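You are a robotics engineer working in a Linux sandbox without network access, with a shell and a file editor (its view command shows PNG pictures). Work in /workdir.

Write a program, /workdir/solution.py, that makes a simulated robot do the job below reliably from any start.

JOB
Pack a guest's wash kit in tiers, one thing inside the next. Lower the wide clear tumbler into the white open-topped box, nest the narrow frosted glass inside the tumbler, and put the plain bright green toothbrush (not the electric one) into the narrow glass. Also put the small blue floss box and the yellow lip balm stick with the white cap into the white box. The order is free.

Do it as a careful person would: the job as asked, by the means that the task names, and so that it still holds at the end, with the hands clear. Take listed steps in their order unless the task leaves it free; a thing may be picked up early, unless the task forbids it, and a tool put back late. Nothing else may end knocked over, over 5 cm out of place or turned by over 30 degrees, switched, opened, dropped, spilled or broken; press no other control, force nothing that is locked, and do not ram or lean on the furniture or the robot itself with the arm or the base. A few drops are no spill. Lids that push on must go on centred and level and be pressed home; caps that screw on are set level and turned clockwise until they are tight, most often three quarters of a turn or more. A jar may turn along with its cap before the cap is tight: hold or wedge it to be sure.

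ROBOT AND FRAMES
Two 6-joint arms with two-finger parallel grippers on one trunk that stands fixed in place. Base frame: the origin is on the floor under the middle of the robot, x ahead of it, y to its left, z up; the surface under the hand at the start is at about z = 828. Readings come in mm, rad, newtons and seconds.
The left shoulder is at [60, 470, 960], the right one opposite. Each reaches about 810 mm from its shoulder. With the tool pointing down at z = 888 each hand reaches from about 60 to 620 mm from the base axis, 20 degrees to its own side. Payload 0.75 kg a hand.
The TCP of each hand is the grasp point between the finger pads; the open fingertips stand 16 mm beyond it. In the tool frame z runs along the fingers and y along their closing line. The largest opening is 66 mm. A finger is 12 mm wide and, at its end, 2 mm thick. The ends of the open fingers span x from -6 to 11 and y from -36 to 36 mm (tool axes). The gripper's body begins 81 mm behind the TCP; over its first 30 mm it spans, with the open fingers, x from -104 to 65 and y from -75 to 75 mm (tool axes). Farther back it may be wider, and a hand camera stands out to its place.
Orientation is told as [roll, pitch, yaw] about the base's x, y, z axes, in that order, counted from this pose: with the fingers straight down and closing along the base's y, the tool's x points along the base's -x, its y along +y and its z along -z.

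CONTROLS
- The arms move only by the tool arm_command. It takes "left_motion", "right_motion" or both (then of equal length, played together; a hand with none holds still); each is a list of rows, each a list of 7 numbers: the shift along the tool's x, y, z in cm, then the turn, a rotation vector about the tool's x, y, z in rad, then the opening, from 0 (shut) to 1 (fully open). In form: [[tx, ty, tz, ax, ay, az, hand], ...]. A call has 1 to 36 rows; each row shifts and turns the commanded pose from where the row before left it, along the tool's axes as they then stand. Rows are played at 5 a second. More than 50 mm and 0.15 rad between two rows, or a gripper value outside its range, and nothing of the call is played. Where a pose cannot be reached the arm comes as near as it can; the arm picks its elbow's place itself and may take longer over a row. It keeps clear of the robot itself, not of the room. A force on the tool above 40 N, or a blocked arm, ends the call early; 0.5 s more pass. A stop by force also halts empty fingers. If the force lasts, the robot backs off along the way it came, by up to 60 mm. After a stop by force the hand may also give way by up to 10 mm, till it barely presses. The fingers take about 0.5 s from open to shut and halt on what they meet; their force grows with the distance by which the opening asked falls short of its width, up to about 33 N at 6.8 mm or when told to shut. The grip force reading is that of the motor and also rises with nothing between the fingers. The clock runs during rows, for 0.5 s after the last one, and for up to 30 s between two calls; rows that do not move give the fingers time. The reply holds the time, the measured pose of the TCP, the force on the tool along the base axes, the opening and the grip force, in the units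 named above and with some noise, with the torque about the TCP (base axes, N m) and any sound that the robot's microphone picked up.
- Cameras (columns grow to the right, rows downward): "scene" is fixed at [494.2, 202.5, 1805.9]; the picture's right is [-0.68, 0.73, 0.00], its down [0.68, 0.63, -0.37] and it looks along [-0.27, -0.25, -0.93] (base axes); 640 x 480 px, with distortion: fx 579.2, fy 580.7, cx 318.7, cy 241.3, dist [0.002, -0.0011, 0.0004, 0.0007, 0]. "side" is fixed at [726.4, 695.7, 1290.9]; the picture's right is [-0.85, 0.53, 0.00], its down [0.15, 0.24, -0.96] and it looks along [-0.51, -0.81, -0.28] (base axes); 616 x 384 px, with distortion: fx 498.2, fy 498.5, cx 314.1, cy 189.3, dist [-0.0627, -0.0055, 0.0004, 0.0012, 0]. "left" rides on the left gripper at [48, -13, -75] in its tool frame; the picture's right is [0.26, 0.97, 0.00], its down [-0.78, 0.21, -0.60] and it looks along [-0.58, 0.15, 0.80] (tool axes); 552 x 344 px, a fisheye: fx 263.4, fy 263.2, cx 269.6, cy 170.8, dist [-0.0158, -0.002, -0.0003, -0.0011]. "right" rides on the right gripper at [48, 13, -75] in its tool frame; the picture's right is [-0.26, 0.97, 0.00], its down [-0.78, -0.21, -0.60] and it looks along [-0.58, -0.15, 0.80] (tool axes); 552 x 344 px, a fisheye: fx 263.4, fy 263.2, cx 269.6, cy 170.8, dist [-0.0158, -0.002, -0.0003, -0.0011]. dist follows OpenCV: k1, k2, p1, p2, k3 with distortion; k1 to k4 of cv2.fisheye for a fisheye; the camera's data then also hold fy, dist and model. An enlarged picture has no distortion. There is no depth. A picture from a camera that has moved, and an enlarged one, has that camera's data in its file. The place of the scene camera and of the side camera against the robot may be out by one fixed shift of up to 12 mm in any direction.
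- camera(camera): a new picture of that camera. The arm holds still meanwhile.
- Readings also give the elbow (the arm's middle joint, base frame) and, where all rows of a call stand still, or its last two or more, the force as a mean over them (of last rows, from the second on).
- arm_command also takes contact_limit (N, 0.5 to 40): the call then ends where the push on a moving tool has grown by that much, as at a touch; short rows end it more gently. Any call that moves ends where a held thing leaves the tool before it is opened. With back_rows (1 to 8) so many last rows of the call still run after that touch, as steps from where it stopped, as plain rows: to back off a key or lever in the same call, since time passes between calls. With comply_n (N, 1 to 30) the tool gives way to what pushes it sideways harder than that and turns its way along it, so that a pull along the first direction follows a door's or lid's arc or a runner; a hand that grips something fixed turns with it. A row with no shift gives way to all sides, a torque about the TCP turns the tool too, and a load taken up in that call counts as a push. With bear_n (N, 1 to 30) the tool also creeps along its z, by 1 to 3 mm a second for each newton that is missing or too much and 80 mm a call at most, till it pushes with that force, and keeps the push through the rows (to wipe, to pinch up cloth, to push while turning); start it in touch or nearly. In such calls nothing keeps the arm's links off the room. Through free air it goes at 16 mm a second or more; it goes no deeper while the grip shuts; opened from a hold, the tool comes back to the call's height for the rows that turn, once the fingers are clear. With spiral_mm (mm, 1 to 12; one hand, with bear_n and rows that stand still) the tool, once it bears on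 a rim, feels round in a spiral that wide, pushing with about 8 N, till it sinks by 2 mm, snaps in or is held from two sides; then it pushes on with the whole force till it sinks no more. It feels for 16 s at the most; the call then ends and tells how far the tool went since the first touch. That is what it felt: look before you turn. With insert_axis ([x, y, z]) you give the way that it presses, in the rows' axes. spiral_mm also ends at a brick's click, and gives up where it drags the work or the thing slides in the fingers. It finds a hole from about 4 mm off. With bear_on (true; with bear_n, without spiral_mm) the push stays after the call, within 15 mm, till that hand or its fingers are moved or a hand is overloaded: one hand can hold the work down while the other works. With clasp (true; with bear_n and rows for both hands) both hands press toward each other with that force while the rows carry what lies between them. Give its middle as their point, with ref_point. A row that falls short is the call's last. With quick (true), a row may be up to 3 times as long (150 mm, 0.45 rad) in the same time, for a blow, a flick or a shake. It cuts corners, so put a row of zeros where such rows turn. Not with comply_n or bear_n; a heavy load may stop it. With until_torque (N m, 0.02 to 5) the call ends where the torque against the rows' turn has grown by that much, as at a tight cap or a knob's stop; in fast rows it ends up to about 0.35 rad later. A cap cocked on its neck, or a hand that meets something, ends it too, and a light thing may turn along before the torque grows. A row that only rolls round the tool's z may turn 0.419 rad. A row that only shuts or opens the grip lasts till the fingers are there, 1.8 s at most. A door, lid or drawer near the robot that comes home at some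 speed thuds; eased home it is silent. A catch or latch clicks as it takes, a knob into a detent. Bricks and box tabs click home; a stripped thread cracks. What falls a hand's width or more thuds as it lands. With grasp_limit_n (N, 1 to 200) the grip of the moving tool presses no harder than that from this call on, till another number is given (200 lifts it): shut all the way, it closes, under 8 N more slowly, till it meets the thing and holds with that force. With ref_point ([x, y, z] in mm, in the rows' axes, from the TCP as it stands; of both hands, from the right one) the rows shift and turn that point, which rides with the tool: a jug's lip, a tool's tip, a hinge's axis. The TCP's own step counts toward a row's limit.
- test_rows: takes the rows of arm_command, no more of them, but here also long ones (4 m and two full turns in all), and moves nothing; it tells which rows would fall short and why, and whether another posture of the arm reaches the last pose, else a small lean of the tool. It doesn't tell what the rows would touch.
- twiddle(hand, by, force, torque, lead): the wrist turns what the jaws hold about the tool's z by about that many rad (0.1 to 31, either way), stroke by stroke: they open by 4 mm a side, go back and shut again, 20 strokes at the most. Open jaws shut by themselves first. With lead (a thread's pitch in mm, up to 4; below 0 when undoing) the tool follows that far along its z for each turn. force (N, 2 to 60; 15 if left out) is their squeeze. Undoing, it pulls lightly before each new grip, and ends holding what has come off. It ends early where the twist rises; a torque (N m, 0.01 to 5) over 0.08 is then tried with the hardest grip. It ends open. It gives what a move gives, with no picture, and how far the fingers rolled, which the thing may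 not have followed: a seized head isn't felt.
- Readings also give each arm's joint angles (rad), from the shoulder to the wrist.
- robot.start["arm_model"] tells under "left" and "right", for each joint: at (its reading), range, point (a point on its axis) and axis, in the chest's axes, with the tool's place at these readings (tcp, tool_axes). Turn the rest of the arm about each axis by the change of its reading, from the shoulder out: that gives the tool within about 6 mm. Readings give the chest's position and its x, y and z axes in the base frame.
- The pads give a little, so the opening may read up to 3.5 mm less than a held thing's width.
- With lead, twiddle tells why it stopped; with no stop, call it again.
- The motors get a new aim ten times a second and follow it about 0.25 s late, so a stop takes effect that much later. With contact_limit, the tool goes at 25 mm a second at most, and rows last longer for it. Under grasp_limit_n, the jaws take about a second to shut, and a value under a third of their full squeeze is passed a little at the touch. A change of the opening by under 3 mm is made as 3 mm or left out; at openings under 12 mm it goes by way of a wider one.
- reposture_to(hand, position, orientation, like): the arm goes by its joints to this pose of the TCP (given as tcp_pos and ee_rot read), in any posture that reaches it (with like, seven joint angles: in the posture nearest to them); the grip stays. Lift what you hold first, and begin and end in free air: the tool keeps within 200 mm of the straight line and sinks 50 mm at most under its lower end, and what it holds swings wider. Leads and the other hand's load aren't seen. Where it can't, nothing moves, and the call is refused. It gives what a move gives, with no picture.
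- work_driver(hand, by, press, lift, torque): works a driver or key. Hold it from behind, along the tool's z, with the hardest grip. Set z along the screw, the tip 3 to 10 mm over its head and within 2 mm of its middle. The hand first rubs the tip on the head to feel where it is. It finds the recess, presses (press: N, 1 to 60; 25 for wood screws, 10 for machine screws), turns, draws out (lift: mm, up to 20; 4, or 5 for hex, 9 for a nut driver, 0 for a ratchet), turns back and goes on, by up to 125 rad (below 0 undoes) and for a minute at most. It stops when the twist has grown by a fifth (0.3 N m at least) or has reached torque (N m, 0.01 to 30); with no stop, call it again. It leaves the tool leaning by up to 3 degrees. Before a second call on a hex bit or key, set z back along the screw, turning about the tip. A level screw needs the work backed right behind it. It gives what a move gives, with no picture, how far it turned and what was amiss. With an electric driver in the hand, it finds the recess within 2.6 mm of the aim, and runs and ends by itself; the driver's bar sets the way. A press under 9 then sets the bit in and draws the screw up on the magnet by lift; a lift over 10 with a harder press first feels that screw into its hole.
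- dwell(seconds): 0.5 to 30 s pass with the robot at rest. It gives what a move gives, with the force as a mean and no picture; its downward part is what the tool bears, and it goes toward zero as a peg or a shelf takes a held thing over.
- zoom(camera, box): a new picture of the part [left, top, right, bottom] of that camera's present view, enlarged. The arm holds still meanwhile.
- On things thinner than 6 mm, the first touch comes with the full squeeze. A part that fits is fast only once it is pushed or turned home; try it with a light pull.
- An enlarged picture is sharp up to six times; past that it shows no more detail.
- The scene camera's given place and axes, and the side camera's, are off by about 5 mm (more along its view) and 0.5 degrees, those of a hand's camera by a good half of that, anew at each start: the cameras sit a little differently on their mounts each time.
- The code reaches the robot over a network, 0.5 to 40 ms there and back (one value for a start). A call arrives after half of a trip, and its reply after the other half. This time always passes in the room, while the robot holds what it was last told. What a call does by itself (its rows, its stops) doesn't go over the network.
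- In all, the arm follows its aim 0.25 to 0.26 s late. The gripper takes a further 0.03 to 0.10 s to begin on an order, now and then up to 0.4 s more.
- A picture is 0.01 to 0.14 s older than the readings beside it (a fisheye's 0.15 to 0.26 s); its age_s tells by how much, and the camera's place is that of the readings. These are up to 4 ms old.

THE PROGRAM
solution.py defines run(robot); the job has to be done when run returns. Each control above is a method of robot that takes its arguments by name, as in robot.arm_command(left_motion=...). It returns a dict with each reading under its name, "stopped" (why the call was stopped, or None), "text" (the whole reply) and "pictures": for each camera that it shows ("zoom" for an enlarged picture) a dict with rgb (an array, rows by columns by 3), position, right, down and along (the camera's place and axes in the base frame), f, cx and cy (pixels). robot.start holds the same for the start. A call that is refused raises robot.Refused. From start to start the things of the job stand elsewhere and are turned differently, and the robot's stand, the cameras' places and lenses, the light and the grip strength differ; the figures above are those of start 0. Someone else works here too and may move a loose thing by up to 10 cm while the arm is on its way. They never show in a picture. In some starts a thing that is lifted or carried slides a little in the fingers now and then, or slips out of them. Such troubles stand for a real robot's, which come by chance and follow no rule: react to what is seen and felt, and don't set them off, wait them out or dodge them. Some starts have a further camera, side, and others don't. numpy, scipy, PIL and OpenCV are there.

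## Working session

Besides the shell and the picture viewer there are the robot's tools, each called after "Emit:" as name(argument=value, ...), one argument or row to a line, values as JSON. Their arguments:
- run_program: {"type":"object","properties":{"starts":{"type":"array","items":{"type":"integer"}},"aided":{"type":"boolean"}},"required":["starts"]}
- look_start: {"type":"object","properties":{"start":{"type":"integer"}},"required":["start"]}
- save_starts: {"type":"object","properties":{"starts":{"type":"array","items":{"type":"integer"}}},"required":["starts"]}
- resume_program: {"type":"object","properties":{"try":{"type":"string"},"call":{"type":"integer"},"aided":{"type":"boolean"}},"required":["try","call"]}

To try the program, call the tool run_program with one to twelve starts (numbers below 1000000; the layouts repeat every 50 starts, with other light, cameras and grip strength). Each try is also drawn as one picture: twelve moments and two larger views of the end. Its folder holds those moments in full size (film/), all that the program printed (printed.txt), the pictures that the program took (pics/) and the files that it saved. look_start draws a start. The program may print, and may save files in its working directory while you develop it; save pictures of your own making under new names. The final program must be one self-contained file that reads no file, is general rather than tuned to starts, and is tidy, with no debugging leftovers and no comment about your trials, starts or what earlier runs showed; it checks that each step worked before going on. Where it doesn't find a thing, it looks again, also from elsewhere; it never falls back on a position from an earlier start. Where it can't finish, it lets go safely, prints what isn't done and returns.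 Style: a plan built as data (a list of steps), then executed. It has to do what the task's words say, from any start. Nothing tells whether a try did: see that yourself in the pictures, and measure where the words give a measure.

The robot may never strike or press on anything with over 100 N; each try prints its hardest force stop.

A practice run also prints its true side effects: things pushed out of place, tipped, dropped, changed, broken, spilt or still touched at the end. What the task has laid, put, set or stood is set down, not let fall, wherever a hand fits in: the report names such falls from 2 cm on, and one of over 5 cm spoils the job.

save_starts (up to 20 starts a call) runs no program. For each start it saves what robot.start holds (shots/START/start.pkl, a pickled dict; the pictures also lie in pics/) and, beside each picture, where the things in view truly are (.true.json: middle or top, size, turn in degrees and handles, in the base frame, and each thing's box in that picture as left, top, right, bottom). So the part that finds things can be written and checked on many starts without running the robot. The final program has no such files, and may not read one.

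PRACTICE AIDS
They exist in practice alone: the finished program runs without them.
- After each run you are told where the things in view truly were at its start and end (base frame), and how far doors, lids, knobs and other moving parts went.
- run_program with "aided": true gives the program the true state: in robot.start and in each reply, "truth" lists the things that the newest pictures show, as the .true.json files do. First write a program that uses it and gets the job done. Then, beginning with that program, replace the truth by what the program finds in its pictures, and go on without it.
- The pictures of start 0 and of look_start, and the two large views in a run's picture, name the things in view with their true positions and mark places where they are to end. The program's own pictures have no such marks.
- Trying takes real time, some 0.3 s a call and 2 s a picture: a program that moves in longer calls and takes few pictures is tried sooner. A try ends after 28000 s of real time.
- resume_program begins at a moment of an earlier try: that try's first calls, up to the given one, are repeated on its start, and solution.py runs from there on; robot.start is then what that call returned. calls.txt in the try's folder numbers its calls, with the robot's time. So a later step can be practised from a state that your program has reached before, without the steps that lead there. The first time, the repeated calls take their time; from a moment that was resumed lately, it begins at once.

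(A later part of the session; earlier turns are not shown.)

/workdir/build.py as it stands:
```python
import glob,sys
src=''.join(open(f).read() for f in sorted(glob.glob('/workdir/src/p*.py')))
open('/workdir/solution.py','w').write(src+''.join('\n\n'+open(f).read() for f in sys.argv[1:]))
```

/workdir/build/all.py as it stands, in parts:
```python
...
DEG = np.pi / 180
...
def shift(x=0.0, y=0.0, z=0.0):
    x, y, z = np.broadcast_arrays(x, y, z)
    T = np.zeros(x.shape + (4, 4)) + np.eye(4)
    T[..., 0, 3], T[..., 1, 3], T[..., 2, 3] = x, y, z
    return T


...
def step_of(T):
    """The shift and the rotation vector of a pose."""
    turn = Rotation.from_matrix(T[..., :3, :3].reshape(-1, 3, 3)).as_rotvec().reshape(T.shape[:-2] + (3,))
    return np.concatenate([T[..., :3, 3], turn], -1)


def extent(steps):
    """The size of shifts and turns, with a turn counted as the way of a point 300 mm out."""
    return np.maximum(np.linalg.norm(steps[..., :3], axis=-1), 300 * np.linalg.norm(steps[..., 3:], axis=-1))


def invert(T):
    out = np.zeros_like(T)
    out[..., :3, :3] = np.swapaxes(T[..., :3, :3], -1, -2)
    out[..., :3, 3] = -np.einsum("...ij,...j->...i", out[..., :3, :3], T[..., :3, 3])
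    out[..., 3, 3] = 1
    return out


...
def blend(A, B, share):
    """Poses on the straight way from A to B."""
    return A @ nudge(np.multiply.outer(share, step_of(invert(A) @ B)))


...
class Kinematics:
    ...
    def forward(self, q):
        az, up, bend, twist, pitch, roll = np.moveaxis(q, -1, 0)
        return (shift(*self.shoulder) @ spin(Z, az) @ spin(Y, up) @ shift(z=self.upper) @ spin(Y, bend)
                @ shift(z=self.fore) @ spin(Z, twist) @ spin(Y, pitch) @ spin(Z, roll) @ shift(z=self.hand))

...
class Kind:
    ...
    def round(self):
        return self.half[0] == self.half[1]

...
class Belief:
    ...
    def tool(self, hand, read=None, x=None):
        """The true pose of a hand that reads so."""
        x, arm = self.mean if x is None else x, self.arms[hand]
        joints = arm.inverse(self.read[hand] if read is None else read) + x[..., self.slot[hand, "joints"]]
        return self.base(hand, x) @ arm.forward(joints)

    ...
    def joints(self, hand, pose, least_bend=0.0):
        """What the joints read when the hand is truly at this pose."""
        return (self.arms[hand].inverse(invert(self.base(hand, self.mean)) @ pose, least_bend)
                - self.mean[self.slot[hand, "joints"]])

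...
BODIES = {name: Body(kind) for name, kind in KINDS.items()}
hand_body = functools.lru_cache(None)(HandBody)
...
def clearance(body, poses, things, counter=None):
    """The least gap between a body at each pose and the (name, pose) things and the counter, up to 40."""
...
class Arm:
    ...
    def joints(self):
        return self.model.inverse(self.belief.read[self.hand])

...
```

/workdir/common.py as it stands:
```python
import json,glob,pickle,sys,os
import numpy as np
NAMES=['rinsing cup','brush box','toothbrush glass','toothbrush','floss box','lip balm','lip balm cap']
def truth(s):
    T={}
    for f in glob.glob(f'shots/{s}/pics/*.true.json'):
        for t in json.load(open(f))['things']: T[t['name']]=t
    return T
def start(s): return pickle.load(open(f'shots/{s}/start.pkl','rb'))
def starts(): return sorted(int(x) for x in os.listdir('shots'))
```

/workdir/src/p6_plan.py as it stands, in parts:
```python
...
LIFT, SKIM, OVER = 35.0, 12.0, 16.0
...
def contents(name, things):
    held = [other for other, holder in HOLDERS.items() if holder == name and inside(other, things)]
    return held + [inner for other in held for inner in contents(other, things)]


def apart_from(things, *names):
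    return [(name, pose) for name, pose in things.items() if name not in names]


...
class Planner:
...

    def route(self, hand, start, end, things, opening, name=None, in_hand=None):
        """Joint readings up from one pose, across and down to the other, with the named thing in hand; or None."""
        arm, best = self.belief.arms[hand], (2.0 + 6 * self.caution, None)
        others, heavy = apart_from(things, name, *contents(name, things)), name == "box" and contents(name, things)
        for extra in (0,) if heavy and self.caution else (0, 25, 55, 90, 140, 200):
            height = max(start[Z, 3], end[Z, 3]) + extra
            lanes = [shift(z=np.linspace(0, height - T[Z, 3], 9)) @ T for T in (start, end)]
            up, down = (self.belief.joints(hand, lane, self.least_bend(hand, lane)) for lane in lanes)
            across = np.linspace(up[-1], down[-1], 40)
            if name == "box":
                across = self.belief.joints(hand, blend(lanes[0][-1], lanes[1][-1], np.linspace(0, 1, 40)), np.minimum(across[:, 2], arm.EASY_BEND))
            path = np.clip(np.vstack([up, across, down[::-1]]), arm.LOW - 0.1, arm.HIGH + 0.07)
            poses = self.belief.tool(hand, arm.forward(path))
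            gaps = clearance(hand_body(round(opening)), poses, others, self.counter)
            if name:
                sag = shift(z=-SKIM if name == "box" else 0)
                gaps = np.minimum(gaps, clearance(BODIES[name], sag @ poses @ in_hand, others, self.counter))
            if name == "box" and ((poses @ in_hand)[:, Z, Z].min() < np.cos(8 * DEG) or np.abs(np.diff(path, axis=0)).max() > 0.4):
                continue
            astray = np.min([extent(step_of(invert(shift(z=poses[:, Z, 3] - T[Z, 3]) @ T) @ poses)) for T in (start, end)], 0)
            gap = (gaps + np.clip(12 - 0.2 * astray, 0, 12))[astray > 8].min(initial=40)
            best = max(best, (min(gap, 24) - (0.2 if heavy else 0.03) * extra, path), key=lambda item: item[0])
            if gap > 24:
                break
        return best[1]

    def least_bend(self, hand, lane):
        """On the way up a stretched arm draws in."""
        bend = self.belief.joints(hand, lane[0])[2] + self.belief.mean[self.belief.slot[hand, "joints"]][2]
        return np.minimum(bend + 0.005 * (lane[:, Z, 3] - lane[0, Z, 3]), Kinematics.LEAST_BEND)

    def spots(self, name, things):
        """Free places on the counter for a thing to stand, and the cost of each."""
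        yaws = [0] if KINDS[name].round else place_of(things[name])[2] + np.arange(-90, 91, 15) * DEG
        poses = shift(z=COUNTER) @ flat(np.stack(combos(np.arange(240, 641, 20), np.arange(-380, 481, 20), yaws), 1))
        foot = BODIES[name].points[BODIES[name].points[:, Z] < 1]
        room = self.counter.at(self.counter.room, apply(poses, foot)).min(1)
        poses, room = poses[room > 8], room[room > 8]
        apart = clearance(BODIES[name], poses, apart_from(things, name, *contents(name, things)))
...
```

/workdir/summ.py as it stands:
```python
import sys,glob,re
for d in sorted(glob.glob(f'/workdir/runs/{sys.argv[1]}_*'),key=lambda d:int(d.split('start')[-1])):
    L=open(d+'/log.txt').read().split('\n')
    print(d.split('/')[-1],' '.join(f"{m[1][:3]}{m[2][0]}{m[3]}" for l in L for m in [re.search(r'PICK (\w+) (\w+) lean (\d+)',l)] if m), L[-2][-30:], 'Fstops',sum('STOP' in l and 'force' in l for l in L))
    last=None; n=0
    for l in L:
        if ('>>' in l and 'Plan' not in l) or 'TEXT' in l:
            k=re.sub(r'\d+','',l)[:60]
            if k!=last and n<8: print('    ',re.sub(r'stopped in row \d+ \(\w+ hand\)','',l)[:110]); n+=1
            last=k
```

View /workdir/v/a.png

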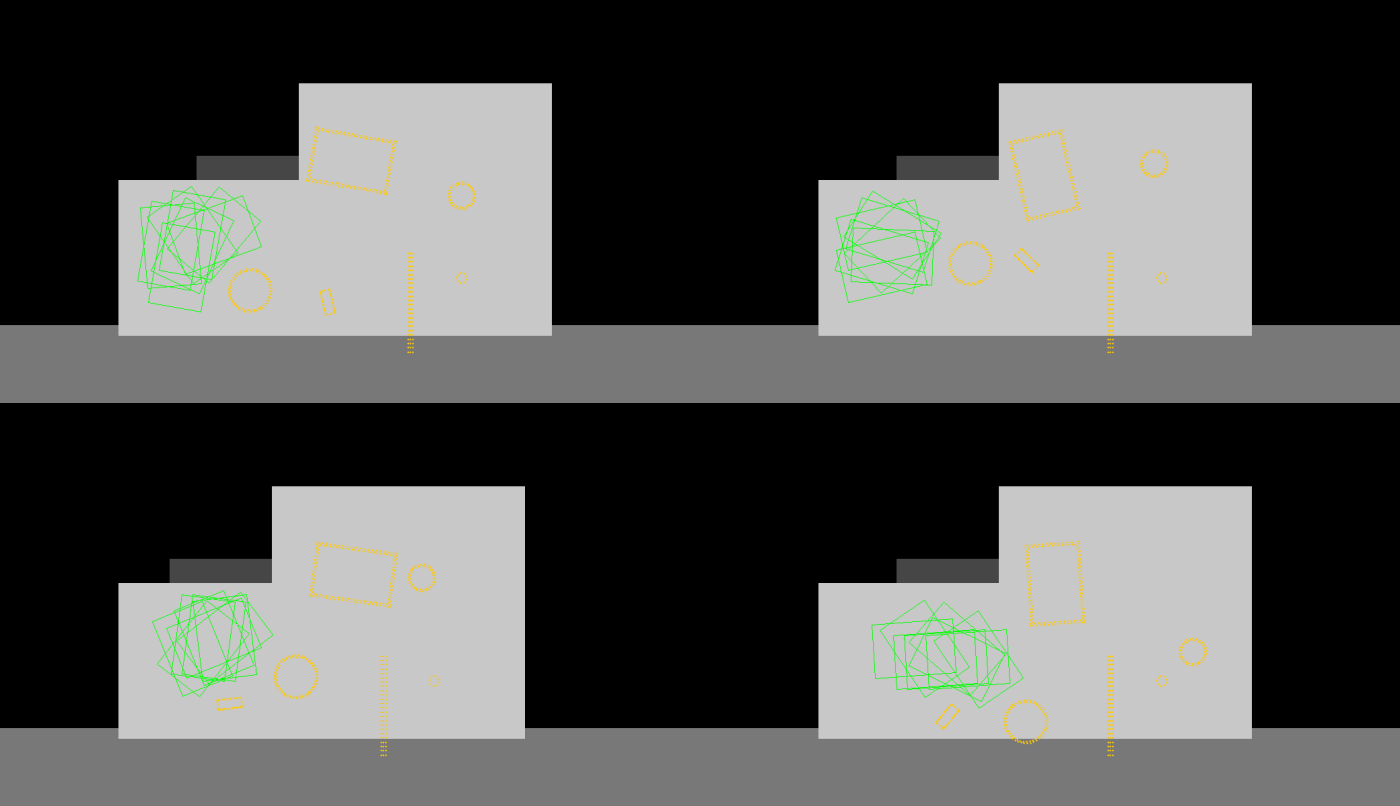

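```bash
cd /workdir && python3 - <<'E'
f='src/p6_plan.py'
s=open(f).read()
a=s.index("    def route(self"); b=s.index("    def least_bend(self")
s=s[:a]+'''    def route(self, hand, start, end, things, opening, name=None, in_hand=None):
        """Joint readings for a clear way from one pose to the other, with the named thing in hand; or None."""
        arm, best = self.belief.arms[hand], (2.0 + 6 * self.caution, None)
        others, heavy = apart_from(things, name, *contents(name, things)), name == "box" and contents(name, things)
        ways = [(extra, 0) for extra in (0, 25, 55, 90, 140, 200)]
        if name == "box":
            ways = [(0, swerve) for swerve in (0, 45, 90, 135)] + ([] if heavy and self.caution else ways[1:])
        for extra, swerve in ways:
            path = self.path(hand, start, end, extra, swerve if name == "box" else None)
            poses = self.belief.tool(hand, arm.forward(path))
            gaps = clearance(hand_body(round(opening)), poses, others, self.counter)
            if name:
                sag = shift(z=-SKIM if name == "box" else 0)
                gaps = np.minimum(gaps, clearance(BODIES[name], sag @ poses @ in_hand, others, self.counter))
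            if name == "box" and ((poses @ in_hand)[:, Z, Z].min() < np.cos(8 * DEG) or np.abs(np.diff(path, axis=0)).max() > 0.4):
                continue
            astray = np.min([extent(step_of(invert(shift(z=poses[:, Z, 3] - T[Z, 3]) @ T) @ poses)) for T in (start, end)], 0)
            gap = (gaps + np.clip(12 - 0.2 * astray, 0, 12))[astray > 8].min(initial=40)
            best = max(best, (min(gap, 24) - (0.2 if heavy else 0.03) * extra - 0.01 * swerve, path), key=lambda item: item[0])
            if gap > 24:
                break
        return best[1]

    def path(self, hand, start, end, extra, swerve):
        """Up, across and down. With a swerve, the hand goes level and straight by way of a point that far before the far end."""
        arm, height = self.belief.arms[hand], max(start[Z, 3], end[Z, 3]) + extra
        lanes = [shift(z=np.linspace(0, height - T[Z, 3], 9)) @ T for T in (start, end)]
        up, down = (self.belief.joints(hand, lane, self.least_bend(hand, lane)) for lane in lanes)
        across = np.linspace(up[-1], down[-1], 40)
        if swerve is not None:
            order = 1 if start[X, 3] < end[X, 3] else -1
            near, far = [lane[-1] for lane in lanes][::order]
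            corner = shift(x=-swerve) @ far
            poses = np.vstack([blend(near, corner, np.linspace(0, 1, 30)), blend(corner, far, np.linspace(0, 1, 10))])
            across = self.belief.joints(hand, poses[::order], min(up[-1, 2], down[-1, 2], arm.LEAST_BEND))
        return np.clip(np.vstack([up, across, down[::-1]]), arm.LOW - 0.1, arm.HIGH + 0.07)

'''+s[b:]
open(f,'w').write(s)
E
(timeout 560 python3 t9.py 18 28 2 9 23 33 6 22 > /tmp/a.txt 2>&1 &  timeout 560 python3 t9.py 38 15 31 27 29 34 3 0 > /tmp/b.txt 2>&1; wait); cat /tmp/a.txt /tmp/b.txt | sort -n | cut -c1-210
```

```text
0 16s box@440,260,87 l30:2 | tum l0:3 | flo l0:6 | bal@320,40 r20:1 | bal l10:4 | gla@380,80 r50:3 | gla l10:3 | box@420,140,26 l0:3 | box@500,65,-3 l20:3 | bru l70:3
2 141s box@420,220,19 l40:5 | tum l0:5 | flo l0:7 | bal@340,20 r20:1 | bal l10:4 | box@461,-41,49 l40:5 | gla r30:6 | bru r70:3
3 10s box@420,320,84 l30:2 | tum l0:3 | flo l0:6 | bal@340,20 r20:1 | bal l10:4 | gla@320,20 r20:1 | gla l10:3 | box@488,54,169 l10:12 | bru r70:4
6 19s box@440,0,92 r50:7 | box@440,280,167 l30:2 | tum l0:3 | flo l0:6 | bal@360,20 r20:1 | bal l10:4 | gla@380,20 r30:2 | gla l20:4 | box@593,2,78 l40:10 | bru r70:5
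9 10s box@460,360,-122 l30:2 | tum l0:3 | flo l0:6 | bal@340,20 r20:1 | bal l10:4 | box@529,77,162 l30:5 | gla@360,0 r20:1 | gla l30:10 | bru l50:5
15 20s box@440,220,49 l50:3 | tum l10:3 | flo l0:6 | bal@340,20 r20:1 | bal l10:4 | gla@360,0 r20:1 | gla l20:4 | box@532,51,22 l40:13 | bru r70:4
18 49s box@460,340,110 l40:7 | box@440,380,170 l0:1 | tum l0:3 | flo l0:6 | bal@320,40 r20:1 | bal l10:4 | gla@340,60 r30:2 | gla l10:3 | box@581,45,80 l40:5 | bru l70:6
22 14s box@380,220,78 l30:2 | tum l0:3 | flo l0:6 | bal@340,20 r20:2 | bal l10:4 | gla@320,20 r20:1 | gla l10:3 | box@456,48,168 l10:9 | bru r70:4
23 28s box@300,100,-101 r40:2 | tum l0:3 | flo l0:7 | bal@260,-60 r0:1 | bal l20:6 | gla r30:10 | box@380,120,-146 l0:3 | box@490,23,-152 l40:6 | bru r70:3
27 29s box@420,320,-161 l50:3 | tum l0:3 | flo l0:6 | bal@340,20 r20:1 | bal l10:4 | gla@340,60 r30:2 | gla l10:3 | box@561,-1,124 l50:6 | bru r70:4
28 28s box@460,340,73 l40:5 | tum l0:3 | flo l0:7 | bal@340,20 r20:1 | bal l10:4 | gla@340,80 r40:2 | gla l0:3 | box@569,60,13 l40:5 | bru l70:6
29 19s box@440,240,-134 l50:7 | tum l10:3 | flo l0:7 | bal@340,20 r20:2 | bal l10:4 | gla@360,0 r20:1 | gla l20:4 | box@569,5,-74 l50:8 | bru r70:4
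31 124s box@420,-240,-21 r40:3 | tum@380,0 l20:2 | tum r10:4 | flo@360,-120 l40:3 | flo r0:6 | bal r10:5 | gla r20:5 | box@608,-133,38 r40:5 | bru r70:4
33 13s box@380,-300,-7 r30:4 | tum@340,-20 l20:1 | tum r0:3 | flo@320,-40 l20:2 | flo r0:6 | bal r10:4 | gla r0:4 | box@500,-240,-97 r0:3 | box@529,-73,-67 r30:4 | bru r70:3
34 50s box@420,-280,158 r30:2 | tum r0:3 | flo@280,-20 l10:1 | flo r0:6 | bal r10:4 | gla r10:4 | box@460,-200,143 r0:3 | box@439,-19,-141 r20:4 | bru r60:4
38 17s box@460,280,-53 l40:4 | tum l0:3 | flo@340,260 l20:3 | flo l0:10 | bal@320,40 r20:1 | bal l10:4 | gla@360,60 r40:2 | gla l10:3 | box@576,43,-98 l40:4 | bru l70:4
```

```bash
cd /workdir && python3 build.py dbg.py && python3 -c "import ast;ast.parse(open('solution.py').read())" && grep -c "" solution.py && grep -n "def route\|def path\|def stages" solution.py
```

```text
1795
1044:    def route(self, hand, start, end, things, opening, name=None, in_hand=None):
1067:    def path(self, hand, start, end, extra, swerve):
1298:    def stages(self, before, q):
```

Emit:
run_program(
  starts=[2,3,4,5,6,7,9,10,11,18],
  aided=true,
)

```text
start 2: the program ran to its end; ended at 329 s after 38 calls; force stops 0; side effects: none; picture: runs/013_start2/film.png
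truly, at the start (base frame, mm): rinsing cup middle [484.0, 103.0, 874.0], turned -48.0 degrees; brush box middle [472.0, -55.0, 890.0], turned 49.0 degrees; toothbrush glass middle [547.0, -195.0, 881.0], turned 126.0 degrees; toothbrush middle [334.0, -170.0, 833.0], turned -90.0 degrees; floss box middle [294.0, 94.0, 853.0], turned 154.0 degrees; lip balm middle [380.0, -260.0, 856.0], turned -90.0 degrees; lip balm cap middle [380.0, -260.0, 881.0], turned -90.0 degrees; ultraviolet box start button middle [563.0, 240.0, 861.0], slid to -0.0 (shut 0.0, open 3.0); cleaning sponge middle [600.0, 90.0, 843.0]; soap dispenser pump middle [688.0, 120.0, 988.0], slid to -0.0 (shut 0.0, open 14.0)
truly, at the end (base frame, mm): rinsing cup middle [484.0, 103.0, 874.0], turned -48.0 degrees; brush box middle [472.0, -55.0, 890.0], turned 49.0 degrees; toothbrush glass middle [547.0, -195.0, 881.0], turned 126.0 degrees; toothbrush middle [334.0, -170.0, 833.0], turned -90.0 degrees; floss box middle [294.0, 94.0, 853.0], turned 154.0 degrees; lip balm middle [380.0, -260.0, 856.0], turned -90.0 degrees; lip balm cap middle [380.0, -260.0, 881.0], turned -90.0 degrees; battery tester test button middle [596.0, 516.0, 851.0], slid to -0.0 (shut 0.0, open 3.0); rechargeable battery middle [580.0, 600.0, 853.0], turned -80.0 degrees; rechargeable battery middle [600.0, 635.0, 853.0], turned -80.0 degrees
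truly, parts that move: ultraviolet box start button slides from 0 (shut) to 3 (open) mm: -0 at the start, -0 to -0 on the way, -0 at the end; soap dispenser pump slides from 0 (shut) to 14 (open) mm: -0 at the start, -0 to -0 on the way, -0 at the end; battery tester test button slides from 0 (shut) to 3 (open) mm: -0 at the start, -0 to -0 on the way, -0 at the end; ultraviolet box lid turns from 0 (shut) to 100 (open) degrees: -0 at the start, -0 to -0 on the way, -0 at the end
[29] Trouble: no way was found to do the steps that are left
[30] Trouble: no way was found to do the steps that are left
[31] Trouble: no way was found to do the steps that are left
[32] Trouble: no way was found to do the steps that are left
[33] Trouble: no way was found to do the steps that are left
[34] Trouble: no way was found to do the steps that are left
[35] Trouble: no way was found to do the steps that are left
[36] Trouble: no way was found to do the steps that are left
[37] Trouble: no way was found to do the steps that are left
[38] Trouble: no way was found to do the steps that are left

start 3: the program ran to its end; ended at 459 s after 152 calls; force stops 0; side effects: brush box was pushed out of place; picture: runs/013_start3/film.png
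truly, at the start (base frame, mm): rinsing cup middle [367.0, 171.0, 874.0], turned -68.0 degrees; brush box middle [508.0, 31.0, 890.0], turned 160.0 degrees; toothbrush glass middle [462.0, -151.0, 881.0], turned 166.0 degrees; toothbrush middle [334.0, -70.0, 833.0], turned -90.0 degrees; floss box middle [370.0, 87.0, 853.0], turned 3.0 degrees; lip balm middle [380.0, -160.0, 856.0], turned -90.0 degrees; lip balm cap middle [380.0, -160.0, 881.0], turned -90.0 degrees; cleaning sponge middle [600.0, 190.0, 843.0]
truly, at the end (base frame, mm): rinsing cup middle [442.0, 292.0, 878.0], turned -134.0 degrees; brush box middle [446.0, 316.0, 890.0], turned 84.0 degrees; toothbrush glass middle [462.0, -151.0, 881.0], turned 166.0 degrees; toothbrush middle [334.0, -70.0, 833.0], turned -90.0 degrees; floss box middle [395.0, 216.0, 837.0], turned -180.0 degrees; lip balm middle [380.0, -160.0, 856.0], turned -90.0 degrees; ultraviolet box start button middle [563.0, 340.0, 861.0], slid to -0.0 (shut 0.0, open 3.0); lip balm cap middle [380.0, -160.0, 881.0], turned -90.0 degrees; ultraviolet box lid middle [634.0, 420.0, 885.0], turned to -0.0 degrees (shut 0.0, open 100.0); ultraviolet box middle [616.0, 420.0, 853.0], turned -90.0 degrees
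truly, parts that move: ultraviolet box start button slides from 0 (shut) to 3 (open) mm: -0 at the start, -0 to -0 on the way, -0 at the end; ultraviolet box lid turns from 0 (shut) to 100 (open) degrees: -0 at the start, -0 to -0 on the way, -0 at the end; soap dispenser pump slides from 0 (shut) to 14 (open) mm: -0 at the start, -0 to -0 on the way, -0 at the end; battery tester test button slides from 0 (shut) to 3 (open) mm: -0 at the start, -0 to -0 on the way, -0 at the end; battery charger power switch turns from 0 (shut) to 12 (open) degrees: -0 at the start, -0 to -0 on the way, -0 at the end
[37] Trouble: the white box is not where it was
[140] Trouble: the left arm stopped in row 12 (left hand): the held thing left the tool; the commanded pose is now the measured one
[145] Trouble: no way was found to do the steps that are left
[146] Trouble: no way was found to do the steps that are left
[147] Trouble: no way was found to do the steps that are left
[148] Trouble: no way was found to do the steps that are left
[149] Trouble: no way was found to do the steps that are left
[150] Trouble: no way was found to do the steps that are left
[151] Trouble: no way was found to do the steps that are left
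[152] Trouble: no way was found to do the steps that are left

start 4: the program ran to its end; ended at 545 s after 412 calls; force stops 0; side effects: none; picture: runs/013_start4/film.png
truly, at the start (base frame, mm): rinsing cup middle [330.0, 58.0, 874.0], turned 25.0 degrees; brush box middle [517.0, -13.0, 890.0], turned -130.0 degrees; toothbrush glass middle [417.0, -289.0, 881.0], turned 118.0 degrees; toothbrush middle [284.0, -120.0, 833.0], turned -90.0 degrees; floss box middle [286.0, -27.0, 853.0], turned 142.0 degrees; lip balm middle [330.0, -210.0, 856.0], turned -90.0 degrees; lip balm cap middle [330.0, -210.0, 881.0], turned -90.0 degrees; ultraviolet box lid middle [584.0, 370.0, 885.0], turned to -0.0 degrees (shut 0.0, open 100.0); battery tester test button middle [546.0, 566.0, 851.0], slid to -0.0 (shut 0.0, open 3.0); ultraviolet box middle [566.0, 370.0, 853.0], turned -90.0 degrees; ultraviolet box start button middle [513.0, 290.0, 861.0], slid to -0.0 (shut 0.0, open 3.0); rechargeable battery middle [530.0, 650.0, 853.0], turned -80.0 degrees; battery tester middle [580.0, 570.0, 848.0], turned -84.0 degrees; rechargeable battery middle [550.0, 685.0, 853.0], turned -80.0 degrees; soap dispenser pump middle [638.0, 170.0, 988.0], slid to -0.0 (shut 0.0, open 14.0)
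truly, at the end (base frame, mm): rinsing cup middle [531.0, 9.0, 878.0], turned 64.0 degrees; brush box middle [514.0, -14.0, 890.0], turned -131.0 degrees; toothbrush glass middle [533.0, 13.0, 897.0], turned 148.0 degrees; toothbrush middle [522.0, 3.0, 944.0], turned 151.0 degrees; floss box middle [471.0, -31.0, 857.0], turned -130.0 degrees; lip balm middle [493.0, -38.0, 860.0], turned -40.0 degrees; battery tester test button middle [546.0, 566.0, 851.0], slid to -0.0 (shut 0.0, open 3.0); ultraviolet box start button middle [513.0, 290.0, 861.0], slid to -0.0 (shut 0.0, open 3.0); ultraviolet box lid middle [584.0, 370.0, 885.0], turned to -0.0 degrees (shut 0.0, open 100.0); rechargeable battery middle [530.0, 650.0, 853.0], turned -80.0 degrees; ultraviolet box middle [566.0, 370.0, 853.0], turned -90.0 degrees; battery tester middle [580.0, 570.0, 848.0], turned -84.0 degrees; rechargeable battery middle [550.0, 685.0, 853.0], turned -80.0 degrees; basin tap lever middle [675.0, -675.0, 1027.0], turned to -0.0 degrees (shut 0.0, open 26.0)
truly, parts that move: ultraviolet box lid turns from 0 (shut) to 100 (open) degrees: -0 at the start, -0 to -0 on the way, -0 at the end; battery tester test button slides from 0 (shut) to 3 (open) mm: -0 at the start, -0 to -0 on the way, -0 at the end; ultraviolet box start button slides from 0 (shut) to 3 (open) mm: -0 at the start, -0 to -0 on the way, -0 at the end; soap dispenser pump slides from 0 (shut) to 14 (open) mm: -0 at the start, -0 to -0 on the way, -0 at the end; basin tap lever turns from 0 (shut) to 26 (open) degrees: -0 at the start, -0 to -0 on the way, -0 at the end; top vanity drawer slides from 0 (shut) to 350 (open) mm: 0 at the start, 0 to 0 on the way, 0 at the end; middle vanity drawer slides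 from 0 (shut) to 350 (open) mm: 0 at the start, 0 to 0 on the way, 0 at the end
[97] Trouble: the narrow glass is not where it was

start 5: the program ran to its end; ended at 629 s after 441 calls; force stops 0; side effects: none; picture: runs/013_start5/film.png
truly, at the start (base frame, mm): rinsing cup middle [336.0, -18.0, 874.0], turned 70.0 degrees; brush box middle [553.0, 3.0, 890.0], turned -166.0 degrees; toothbrush glass middle [573.0, -166.0, 881.0], turned 110.0 degrees; toothbrush middle [334.0, -120.0, 833.0], turned -90.0 degrees; floss box middle [380.0, 163.0, 853.0], turned -132.0 degrees; lip balm middle [380.0, -210.0, 856.0], turned -90.0 degrees; lip balm cap middle [380.0, -210.0, 881.0], turned -90.0 degrees; cleaning sponge middle [600.0, 140.0, 843.0]; soap dispenser pump middle [688.0, 170.0, 988.0], slid to -0.0 (shut 0.0, open 14.0)
truly, at the end (base frame, mm): rinsing cup middle [564.0, -4.0, 878.0], turned 15.0 degrees; brush box middle [538.0, -10.0, 890.0], turned -175.0 degrees; toothbrush glass middle [563.0, -2.0, 897.0], turned -168.0 degrees; toothbrush middle [558.0, 1.0, 946.0], turned 154.0 degrees; floss box middle [493.0, 7.0, 857.0], turned 8.0 degrees; lip balm middle [499.0, -13.0, 860.0], turned -18.0 degrees; ultraviolet box start button middle [563.0, 290.0, 861.0], slid to -0.0 (shut 0.0, open 3.0); ultraviolet box lid middle [634.0, 370.0, 885.0], turned to -0.0 degrees (shut 0.0, open 100.0); rechargeable battery middle [580.0, 650.0, 853.0], turned -80.0 degrees; ultraviolet box middle [616.0, 370.0, 853.0], turned -90.0 degrees
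truly, parts that move: soap dispenser pump slides from 0 (shut) to 14 (open) mm: -0 at the start, -0 to -0 on the way, -0 at the end; ultraviolet box start button slides from 0 (shut) to 3 (open) mm: -0 at the start, -0 to -0 on the way, -0 at the end; ultraviolet box lid turns from 0 (shut) to 100 (open) degrees: -0 at the start, -0 to -0 on the way, -0 at the end; battery tester test button slides from 0 (shut) to 3 (open) mm: -0 at the start, -0 to -0 on the way, -0 at the end; basin tap lever turns from 0 (shut) to 26 (open) degrees: -0 at the start, -0 to -0 on the way, -0 at the end; middle vanity drawer slides from 0 (shut) to 350 (open) mm: 0 at the start, 0 to 0 on the way, 0 at the end; top vanity drawer slides from 0 (shut) to 350 (open) mm: 0 at the start, 0 to 0 on the way, 0 at the end
[71] Trouble: the white box is not where it was

start 6: the program ran to its end; ended at 741 s after 438 calls; force stops 0; side effects: brush glass tipped; brush box was pushed out of place; picture: runs/013_start6/film.png
truly, at the start (base frame, mm): rinsing cup middle [445.0, 155.0, 874.0], turned 76.0 degrees; brush box middle [613.0, -21.0, 890.0], turned 78.0 degrees; toothbrush glass middle [500.0, -253.0, 881.0], turned 10.0 degrees; toothbrush middle [384.0, -120.0, 833.0], turned -90.0 degrees; floss box middle [367.0, 129.0, 853.0], turned -78.0 degrees; lip balm middle [430.0, -210.0, 856.0], turned -90.0 degrees; lip balm cap middle [430.0, -210.0, 881.0], turned -90.0 degrees
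truly, at the end (base frame, mm): rinsing cup middle [453.0, 293.0, 878.0], turned -12.0 degrees; brush box middle [464.0, 315.0, 890.0], turned 64.0 degrees; toothbrush glass middle [275.0, -384.0, 23.0], turned 146.0 degrees; toothbrush middle [488.0, -152.0, 833.0], turned -8.0 degrees; floss box middle [502.0, 343.0, 857.0], turned -116.0 degrees; lip balm middle [484.0, 359.0, 860.0], turned 72.0 degrees; lip balm cap middle [484.0, 359.0, 885.0], turned 72.0 degrees
truly, parts that move: ultraviolet box start button slides from 0 (shut) to 3 (open) mm: -0 at the start, -0 to -0 on the way, -0 at the end; soap dispenser pump slides from 0 (shut) to 14 (open) mm: -0 at the start, -0 to -0 on the way, -0 at the end; ultraviolet box lid turns from 0 (shut) to 100 (open) degrees: -0 at the start, -0 to -0 on the way, -0 at the end; battery tester test button slides from 0 (shut) to 3 (open) mm: -0 at the start, -0 to -0 on the way, -0 at the end
[87] Trouble: the white box is not where it was
[371] Trouble: the left arm stopped in row 11 (left hand): the held thing left the tool; the commanded pose is now the measured one
[396] Trouble: not found: narrow glass
[417] Trouble: not found: narrow glass
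[438] Trouble: not found: narrow glass

start 7: the program ran to its end; ended at 709 s after 490 calls; force stops 0; side effects: none; picture: runs/013_start7/film.png
truly, at the start (base frame, mm): rinsing cup middle [511.0, 195.0, 874.0], turned -46.0 degrees; brush box middle [621.0, 44.0, 890.0], turned -168.0 degrees; toothbrush glass middle [660.0, -146.0, 881.0], turned -141.0 degrees; toothbrush middle [384.0, -20.0, 833.0], turned -90.0 degrees; floss box middle [399.0, 42.0, 853.0], turned -21.0 degrees; lip balm middle [430.0, -110.0, 856.0], turned -90.0 degrees; lip balm cap middle [430.0, -110.0, 881.0], turned -90.0 degrees
truly, at the end (base frame, mm): rinsing cup middle [619.0, -24.0, 878.0], turned -79.0 degrees; brush box middle [589.0, -36.0, 890.0], turned -168.0 degrees; toothbrush glass middle [618.0, -18.0, 897.0], turned -39.0 degrees; toothbrush middle [608.0, -29.0, 946.0], turned 148.0 degrees; floss box middle [541.0, -10.0, 857.0], turned -167.0 degrees; lip balm middle [566.0, -23.0, 860.0], turned -103.0 degrees; ultraviolet box start button middle [613.0, 390.0, 861.0], slid to -0.0 (shut 0.0, open 3.0)
truly, parts that move: ultraviolet box start button slides from 0 (shut) to 3 (open) mm: -0 at the start, -0 to -0 on the way, -0 at the end; soap dispenser pump slides from 0 (shut) to 14 (open) mm: -0 at the start, -0 to -0 on the way, -0 at the end; ultraviolet box lid turns from 0 (shut) to 100 (open) degrees: -0 at the start, -0 to -0 on the way, -0 at the end; top vanity drawer slides from 0 (shut) to 350 (open) mm: 0 at the start, 0 to 0 on the way, 0 at the end; middle vanity drawer slides from 0 (shut) to 350 (open) mm: 0 at the start, 0 to 0 on the way, 0 at the end
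[39] Trouble: the white box is not where it was
[393] Trouble: the right arm stopped in row 10 (right hand): the held thing left the tool; the commanded pose is now the measured one

start 9: the program ran to its end; ended at 676 s after 417 calls; force stops 1, the hardest at 40 N; side effects: none; picture: runs/013_start9/film.png
truly, at the start (base frame, mm): rinsing cup middle [396.0, 232.0, 874.0], turned -17.0 degrees; brush box middle [540.0, 64.0, 890.0], turned 162.0 degrees; toothbrush glass middle [486.0, -181.0, 881.0], turned 138.0 degrees; toothbrush middle [334.0, -70.0, 833.0], turned -90.0 degrees; floss box middle [286.0, 144.0, 853.0], turned 98.0 degrees; lip balm middle [380.0, -160.0, 856.0], turned -90.0 degrees; lip balm cap middle [380.0, -160.0, 881.0], turned -90.0 degrees
truly, at the end (base frame, mm): rinsing cup middle [489.0, 77.0, 878.0], turned 24.0 degrees; brush box middle [518.0, 72.0, 890.0], turned 161.0 degrees; toothbrush glass middle [487.0, 78.0, 897.0], turned 36.0 degrees; toothbrush middle [484.0, 79.0, 946.0], turned 162.0 degrees; floss box middle [550.0, 37.0, 857.0], turned -17.0 degrees; lip balm middle [555.0, 59.0, 860.0], turned 42.0 degrees; ultraviolet box start button middle [563.0, 340.0, 861.0], slid to -0.0 (shut 0.0, open 3.0); ultraviolet box lid middle [634.0, 420.0, 885.0], turned to -0.0 degrees (shut 0.0, open 100.0); ultraviolet box middle [616.0, 420.0, 853.0], turned -90.0 degrees
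truly, parts that move: ultraviolet box start button slides from 0 (shut) to 3 (open) mm: -0 at the start, -0 to -0 on the way, -0 at the end; ultraviolet box lid turns from 0 (shut) to 100 (open) degrees: -0 at the start, -0 to -0 on the way, -0 at the end; soap dispenser pump slides from 0 (shut) to 14 (open) mm: -0 at the start, -0 to -0 on the way, -0 at the end; battery tester test button slides from 0 (shut) to 3 (open) mm: -0 at the start, -0 to -0 on the way, -0 at the end; battery charger power switch turns from 0 (shut) to 12 (open) degrees: -0 at the start, -0 to -0 on the way, -0 at the end; middle vanity drawer slides from 0 (shut) to 350 (open) mm: 0 at the start, 0 to 0 on the way, 0 at the end; top vanity drawer slides from 0 (shut) to 350 (open) mm: 0 at the start, 0 to 0 on the way, 0 at the end

start 10: the program ran to its end; ended at 560 s after 385 calls; force stops 0; side effects: none; picture: runs/013_start10/film.png
truly, at the start (base frame, mm): rinsing cup middle [372.0, 43.0, 874.0], turned -81.0 degrees; brush box middle [569.0, -44.0, 890.0], turned -155.0 degrees; toothbrush glass middle [439.0, -171.0, 881.0], turned -41.0 degrees; toothbrush middle [334.0, -70.0, 833.0], turned -90.0 degrees; floss box middle [342.0, 146.0, 853.0], turned -91.0 degrees; lip balm middle [380.0, -160.0, 856.0], turned -90.0 degrees; lip balm cap middle [380.0, -160.0, 881.0], turned -90.0 degrees
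truly, at the end (base frame, mm): rinsing cup middle [585.0, -45.0, 878.0], turned -162.0 degrees; brush box middle [560.0, -55.0, 890.0], turned -156.0 degrees; toothbrush glass middle [585.0, -44.0, 897.0], turned -75.0 degrees; toothbrush middle [570.0, -46.0, 944.0], turned 127.0 degrees; floss box middle [530.0, -92.0, 857.0], turned 24.0 degrees; lip balm middle [535.0, -65.0, 860.0], turned -43.0 degrees; ultraviolet box start button middle [563.0, 340.0, 861.0], slid to -0.0 (shut 0.0, open 3.0); ultraviolet box lid middle [634.0, 420.0, 885.0], turned to -0.0 degrees (shut 0.0, open 100.0); ultraviolet box middle [616.0, 420.0, 853.0], turned -90.0 degrees
truly, parts that move: ultraviolet box start button slides from 0 (shut) to 3 (open) mm: -0 at the start, -0 to -0 on the way, -0 at the end; ultraviolet box lid turns from 0 (shut) to 100 (open) degrees: -0 at the start, -0 to -0 on the way, -0 at the end; battery tester test button slides from 0 (shut) to 3 (open) mm: -0 at the start, -0 to -0 on the way, -0 at the end; soap dispenser pump slides from 0 (shut) to 14 (open) mm: -0 at the start, -0 to -0 on the way, -0 at the end; basin tap lever turns from 0 (shut) to 26 (open) degrees: -0 at the start, -0 to -0 on the way, -0 at the end; top vanity drawer slides from 0 (shut) to 350 (open) mm: 0 at the start, 0 to 0 on the way, 0 at the end; middle vanity drawer slides from 0 (shut) to 350 (open) mm: 0 at the start, 0 to 0 on the way, 0 at the end

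start 11: the program ran to its end; ended at 676 s after 456 calls; force stops 0; side effects: none; picture: runs/013_start11/film.png
truly, at the start (base frame, mm): rinsing cup middle [539.0, 180.0, 874.0], turned 94.0 degrees; brush box middle [587.0, 48.0, 890.0], turned -2.0 degrees; toothbrush glass middle [515.0, -216.0, 881.0], turned -68.0 degrees; toothbrush middle [384.0, -20.0, 833.0], turned -90.0 degrees; floss box middle [468.0, 260.0, 853.0], turned -19.0 degrees; lip balm middle [430.0, -110.0, 856.0], turned -90.0 degrees; lip balm cap middle [430.0, -110.0, 881.0], turned -90.0 degrees
truly, at the end (base frame, mm): rinsing cup middle [604.0, 57.0, 878.0], turned 112.0 degrees; brush box middle [579.0, 64.0, 890.0], turned -10.0 degrees; toothbrush glass middle [605.0, 56.0, 897.0], turned 148.0 degrees; toothbrush middle [619.0, 67.0, 943.0], turned 37.0 degrees; floss box middle [543.0, 94.0, 857.0], turned -10.0 degrees; lip balm middle [549.0, 71.0, 860.0], turned -118.0 degrees; ultraviolet box start button middle [613.0, 390.0, 861.0], slid to -0.0 (shut 0.0, open 3.0)
truly, parts that move: ultraviolet box start button slides from 0 (shut) to 3 (open) mm: -0 at the start, -0 to -0 on the way, -0 at the end; soap dispenser pump slides from 0 (shut) to 14 (open) mm: -0 at the start, -0 to -0 on the way, -0 at the end; ultraviolet box lid turns from 0 (shut) to 100 (open) degrees: -0 at the start, -0 to -0 on the way, -0 at the end; top vanity drawer slides from 0 (shut) to 350 (open) mm: 0 at the start, 0 to 0 on the way, 0 at the end; battery charger power switch turns from 0 (shut) to 12 (open) degrees: -0 at the start, -0 to -0 on the way, -0 at the end; battery tester test button slides from 0 (shut) to 3 (open) mm: -0 at the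 start, -0 to -0 on the way, -0 at the end; middle vanity drawer slides from 0 (shut) to 350 (open) mm: 0 at the start, 0 to 0 on the way, 0 at the end; basin tap lever turns from 0 (shut) to 26 (open) degrees: -0 at the start, -0 to -0 on the way, -0 at the end
[82] Trouble: the tumbler is not where it was

start 18: the program ran to its end; ended at 655 s after 452 calls; force stops 0; side effects: none; picture: runs/013_start18/film.png
truly, at the start (base frame, mm): rinsing cup middle [357.0, 233.0, 874.0], turned 23.0 degrees; brush box middle [598.0, 45.0, 890.0], turned 80.0 degrees; toothbrush glass middle [533.0, -160.0, 881.0], turned 116.0 degrees; toothbrush middle [334.0, -70.0, 833.0], turned -90.0 degrees; floss box middle [335.0, 89.0, 853.0], turned 13.0 degrees; lip balm middle [380.0, -160.0, 856.0], turned -90.0 degrees; lip balm cap middle [380.0, -160.0, 881.0], turned -90.0 degrees; cleaning sponge middle [600.0, 190.0, 843.0]
truly, at the end (base frame, mm): rinsing cup middle [583.0, 30.0, 878.0], turned -152.0 degrees; brush box middle [583.0, 57.0, 890.0], turned 80.0 degrees; toothbrush glass middle [583.0, 28.0, 897.0], turned -159.0 degrees; toothbrush middle [585.0, 33.0, 946.0], turned 80.0 degrees; floss box middle [611.0, 95.0, 857.0], turned 80.0 degrees; lip balm middle [594.0, 105.0, 860.0], turned 50.0 degrees; ultraviolet box start button middle [563.0, 340.0, 861.0], slid to -0.0 (shut 0.0, open 3.0); ultraviolet box lid middle [634.0, 420.0, 885.0], turned to -0.0 degrees (shut 0.0, open 100.0); ultraviolet box middle [616.0, 420.0, 853.0], turned -90.0 degrees; battery tester test button middle [596.0, 616.0, 851.0], slid to -0.0 (shut 0.0, open 3.0)
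truly, parts that move: ultraviolet box start button slides from 0 (shut) to 3 (open) mm: -0 at the start, -0 to -0 on the way, -0 at the end; ultraviolet box lid turns from 0 (shut) to 100 (open) degrees: -0 at the start, -0 to -0 on the way, -0 at the end; battery tester test button slides from 0 (shut) to 3 (open) mm: -0 at the start, -0 to -0 on the way, -0 at the end; soap dispenser pump slides from 0 (shut) to 14 (open) mm: -0 at the start, -0 to -0 on the way, -0 at the end; battery charger power switch turns from 0 (shut) to 12 (open) degrees: -0 at the start, -0 to -0 on the way, -0 at the end; top vanity drawer slides from 0 (shut) to 350 (open) mm: 0 at the start, 0 to 0 on the way, 0 at the end; middle vanity drawer slides from 0 (shut) to 350 (open) mm: 0 at the start, 0 to 0 on the way, 0 at the end
[380] Trouble: the left hand does not get to its aim
[444] Trouble: the floss box did not stay where it was put
[445] Trouble: no way was found to do the steps that are left
[446] Trouble: no way was found to do the steps that are left
[447] Trouble: no way was found to do the steps that are left
[448] Trouble: no way was found to do the steps that are left
[449] Trouble: no way was found to do the steps that are left
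[450] Trouble: no way was found to do the steps that are left
[451] Trouble: no way was found to do the steps that are left
[452] Trouble: no way was found to do the steps that are left
```

```bash
cd /workdir && python3 summ.py 013 | grep -v "^     " ; grep -n "" runs/013_start6/log.txt | sed -n '/\[3[4-7][0-9] /p' | cut -c1-190 | tail -32; ls runs/013_start6/film
```

```text
013_start2  38 59s] END real 2613 cpu 1905 Fstops 0
013_start3 boxl30 boxl50 tuml0 flol0 52 274s] END real 1309 cpu 290 Fstops 0
013_start4 boxr40 tumr20 tumr10 flor0 balr10 glar20 boxr40 brur70 412 544s] END real 1592 cpu 86 Fstops 0
013_start5 boxr50 tumr0 boxr30 tumr0 flol20 flor0 balr0 glar30 boxr40 brur70 41 629s] END real 1760 cpu 120 Fstops 0
013_start6 boxr50 boxl20 boxl40 tuml0 flol0 balr20 ball10 glar20 glal20 38 741s] END real 1947 cpu 125 Fstops 0
013_start7 boxl40 boxr50 tuml30 tumr0 flol40 flor0 balr0 glar40 boxr50 boxr50 brur70 90 707s] END real 1933 cpu 109 Fstops 0
013_start9 boxl30 tuml0 flol0 balr10 ball10 glar20 glal20 boxl20 brur70 417 676s] END real 1789 cpu 61 Fstops 1
013_start10 boxr40 tumr20 flol20 flor0 balr10 glar30 boxr40 brur70 385 560s] END real 1604 cpu 82 Fstops 0
013_start11 boxl50 tuml10 tuml0 flol0 balr30 ball10 glar30 glal20 boxl40 brul70 56 675s] END real 1888 cpu 144 Fstops 0
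013_start18 boxl40 tuml0 flol0 balr10 ball10 glar20 glal20 boxl40 brul70 brul70 52 654s] END real 1902 cpu 107 Fstops 0
210:[340 517s]   fit r box:0.6/0.68 gla:1.0/0.87 bru:0.3/1.00 jump 0.5  held [360.8  -0.8 921.3] tilt 0.1 true [359.0, -2.0, 921.0] 0
211:[342 520s]   settle [-0.7 -0.2  0.4] 0.2
212:[343 520s]   fit r box:0.6/0.61 gla:1.0/0.96 bru:0.3/1.00 jump 0.7  held [360.3  -0.8 915.7] tilt 0.3 true [358.0, -2.0, 915.0] 1
213:[344 522s]   settle [-0.6  0.1 -0.6] 0.2
214:[346 525s]   lower [ 1.3 -0.   2.9] F [1.9, 4.1, 5.8]
215:[350 530s]   lower [2.3 2.2 9.1] F [5.7, 5.8, 11.0]
216:[350 530s] LETGO glass [363.6   4.2 829.1]
217:[351 531s]   fingers 66.0 -> 65.9
218:[353 533s]   fit r box:0.9/0.60 gla:1.0/0.98 bru:0.3/1.00 jump 3.3 
219:[353 533s] PICK glass left lean 20 cost 3.5 from [362.7   1.6 828. ] to [452.3 297.  844. ]
220:[357 543s]   fingers 66.0 -> 65.9
221:[359 550s]   fit l gla:0.8/0.91 bru:1.0/0.90 jump 0.8 
222:[361 552s]   fit l gla:1.0/0.89 bru:1.0/0.87 jump 0.5 
223:[362 553s]   settle [-0.5  0.2  0.2] 0.2
224:[363 553s]   fit l gla:1.0/0.91 bru:1.0/0.87 jump 0.6 
225:[365 556s]   lower [ 0.4 -0.8  1.5] F [1.2, -3.4, 5.2]
226:[367 558s]   settle [0.9 0.4 0.8] 0.2
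227:[368 560s]   fingers 0 -> 48.0
228:[370 562s]   fit l gla:1.0/0.98 bru:1.0/0.83 jump 1.1  held [361.2   1.6 912.7] tilt 0.5 true [359.0, 0.0, 912.0] 0
229:[370 562s] PLACE put the narrow glass into the tumbler
230:[371 565s] STOP stopped in row 11 (left hand): the held thing left the tool; the commanded pose is now the measured one [358.4, 16.4, 1077.6] w 25.0
231:[371 565s] TEXT heard: thud, thud, thud
232:[371 565s] >> Trouble: the left arm stopped in row 11 (left hand): the held thing left the tool; the commanded pose is now the measured one
233:[372 567s] TEXT heard: thud
234:[372 567s]   fingers 56 -> 56.0
235:[375 572s]   fit s bru:0.7/0.00! jump 0.0 
236:[375 572s]   fit s bru:0.7/0.00! jump 0.0 
237:[378 572s]   fit s bru:1.0/0.80 jump 0.3 
00_0s.png
01_37s.png
02_102s.png
03_136s.png
04_189s.png
05_243s.png
06_361s.png
07_439s.png
08_515s.png
09_573s.png
10_668s.png
11_741s.png
```

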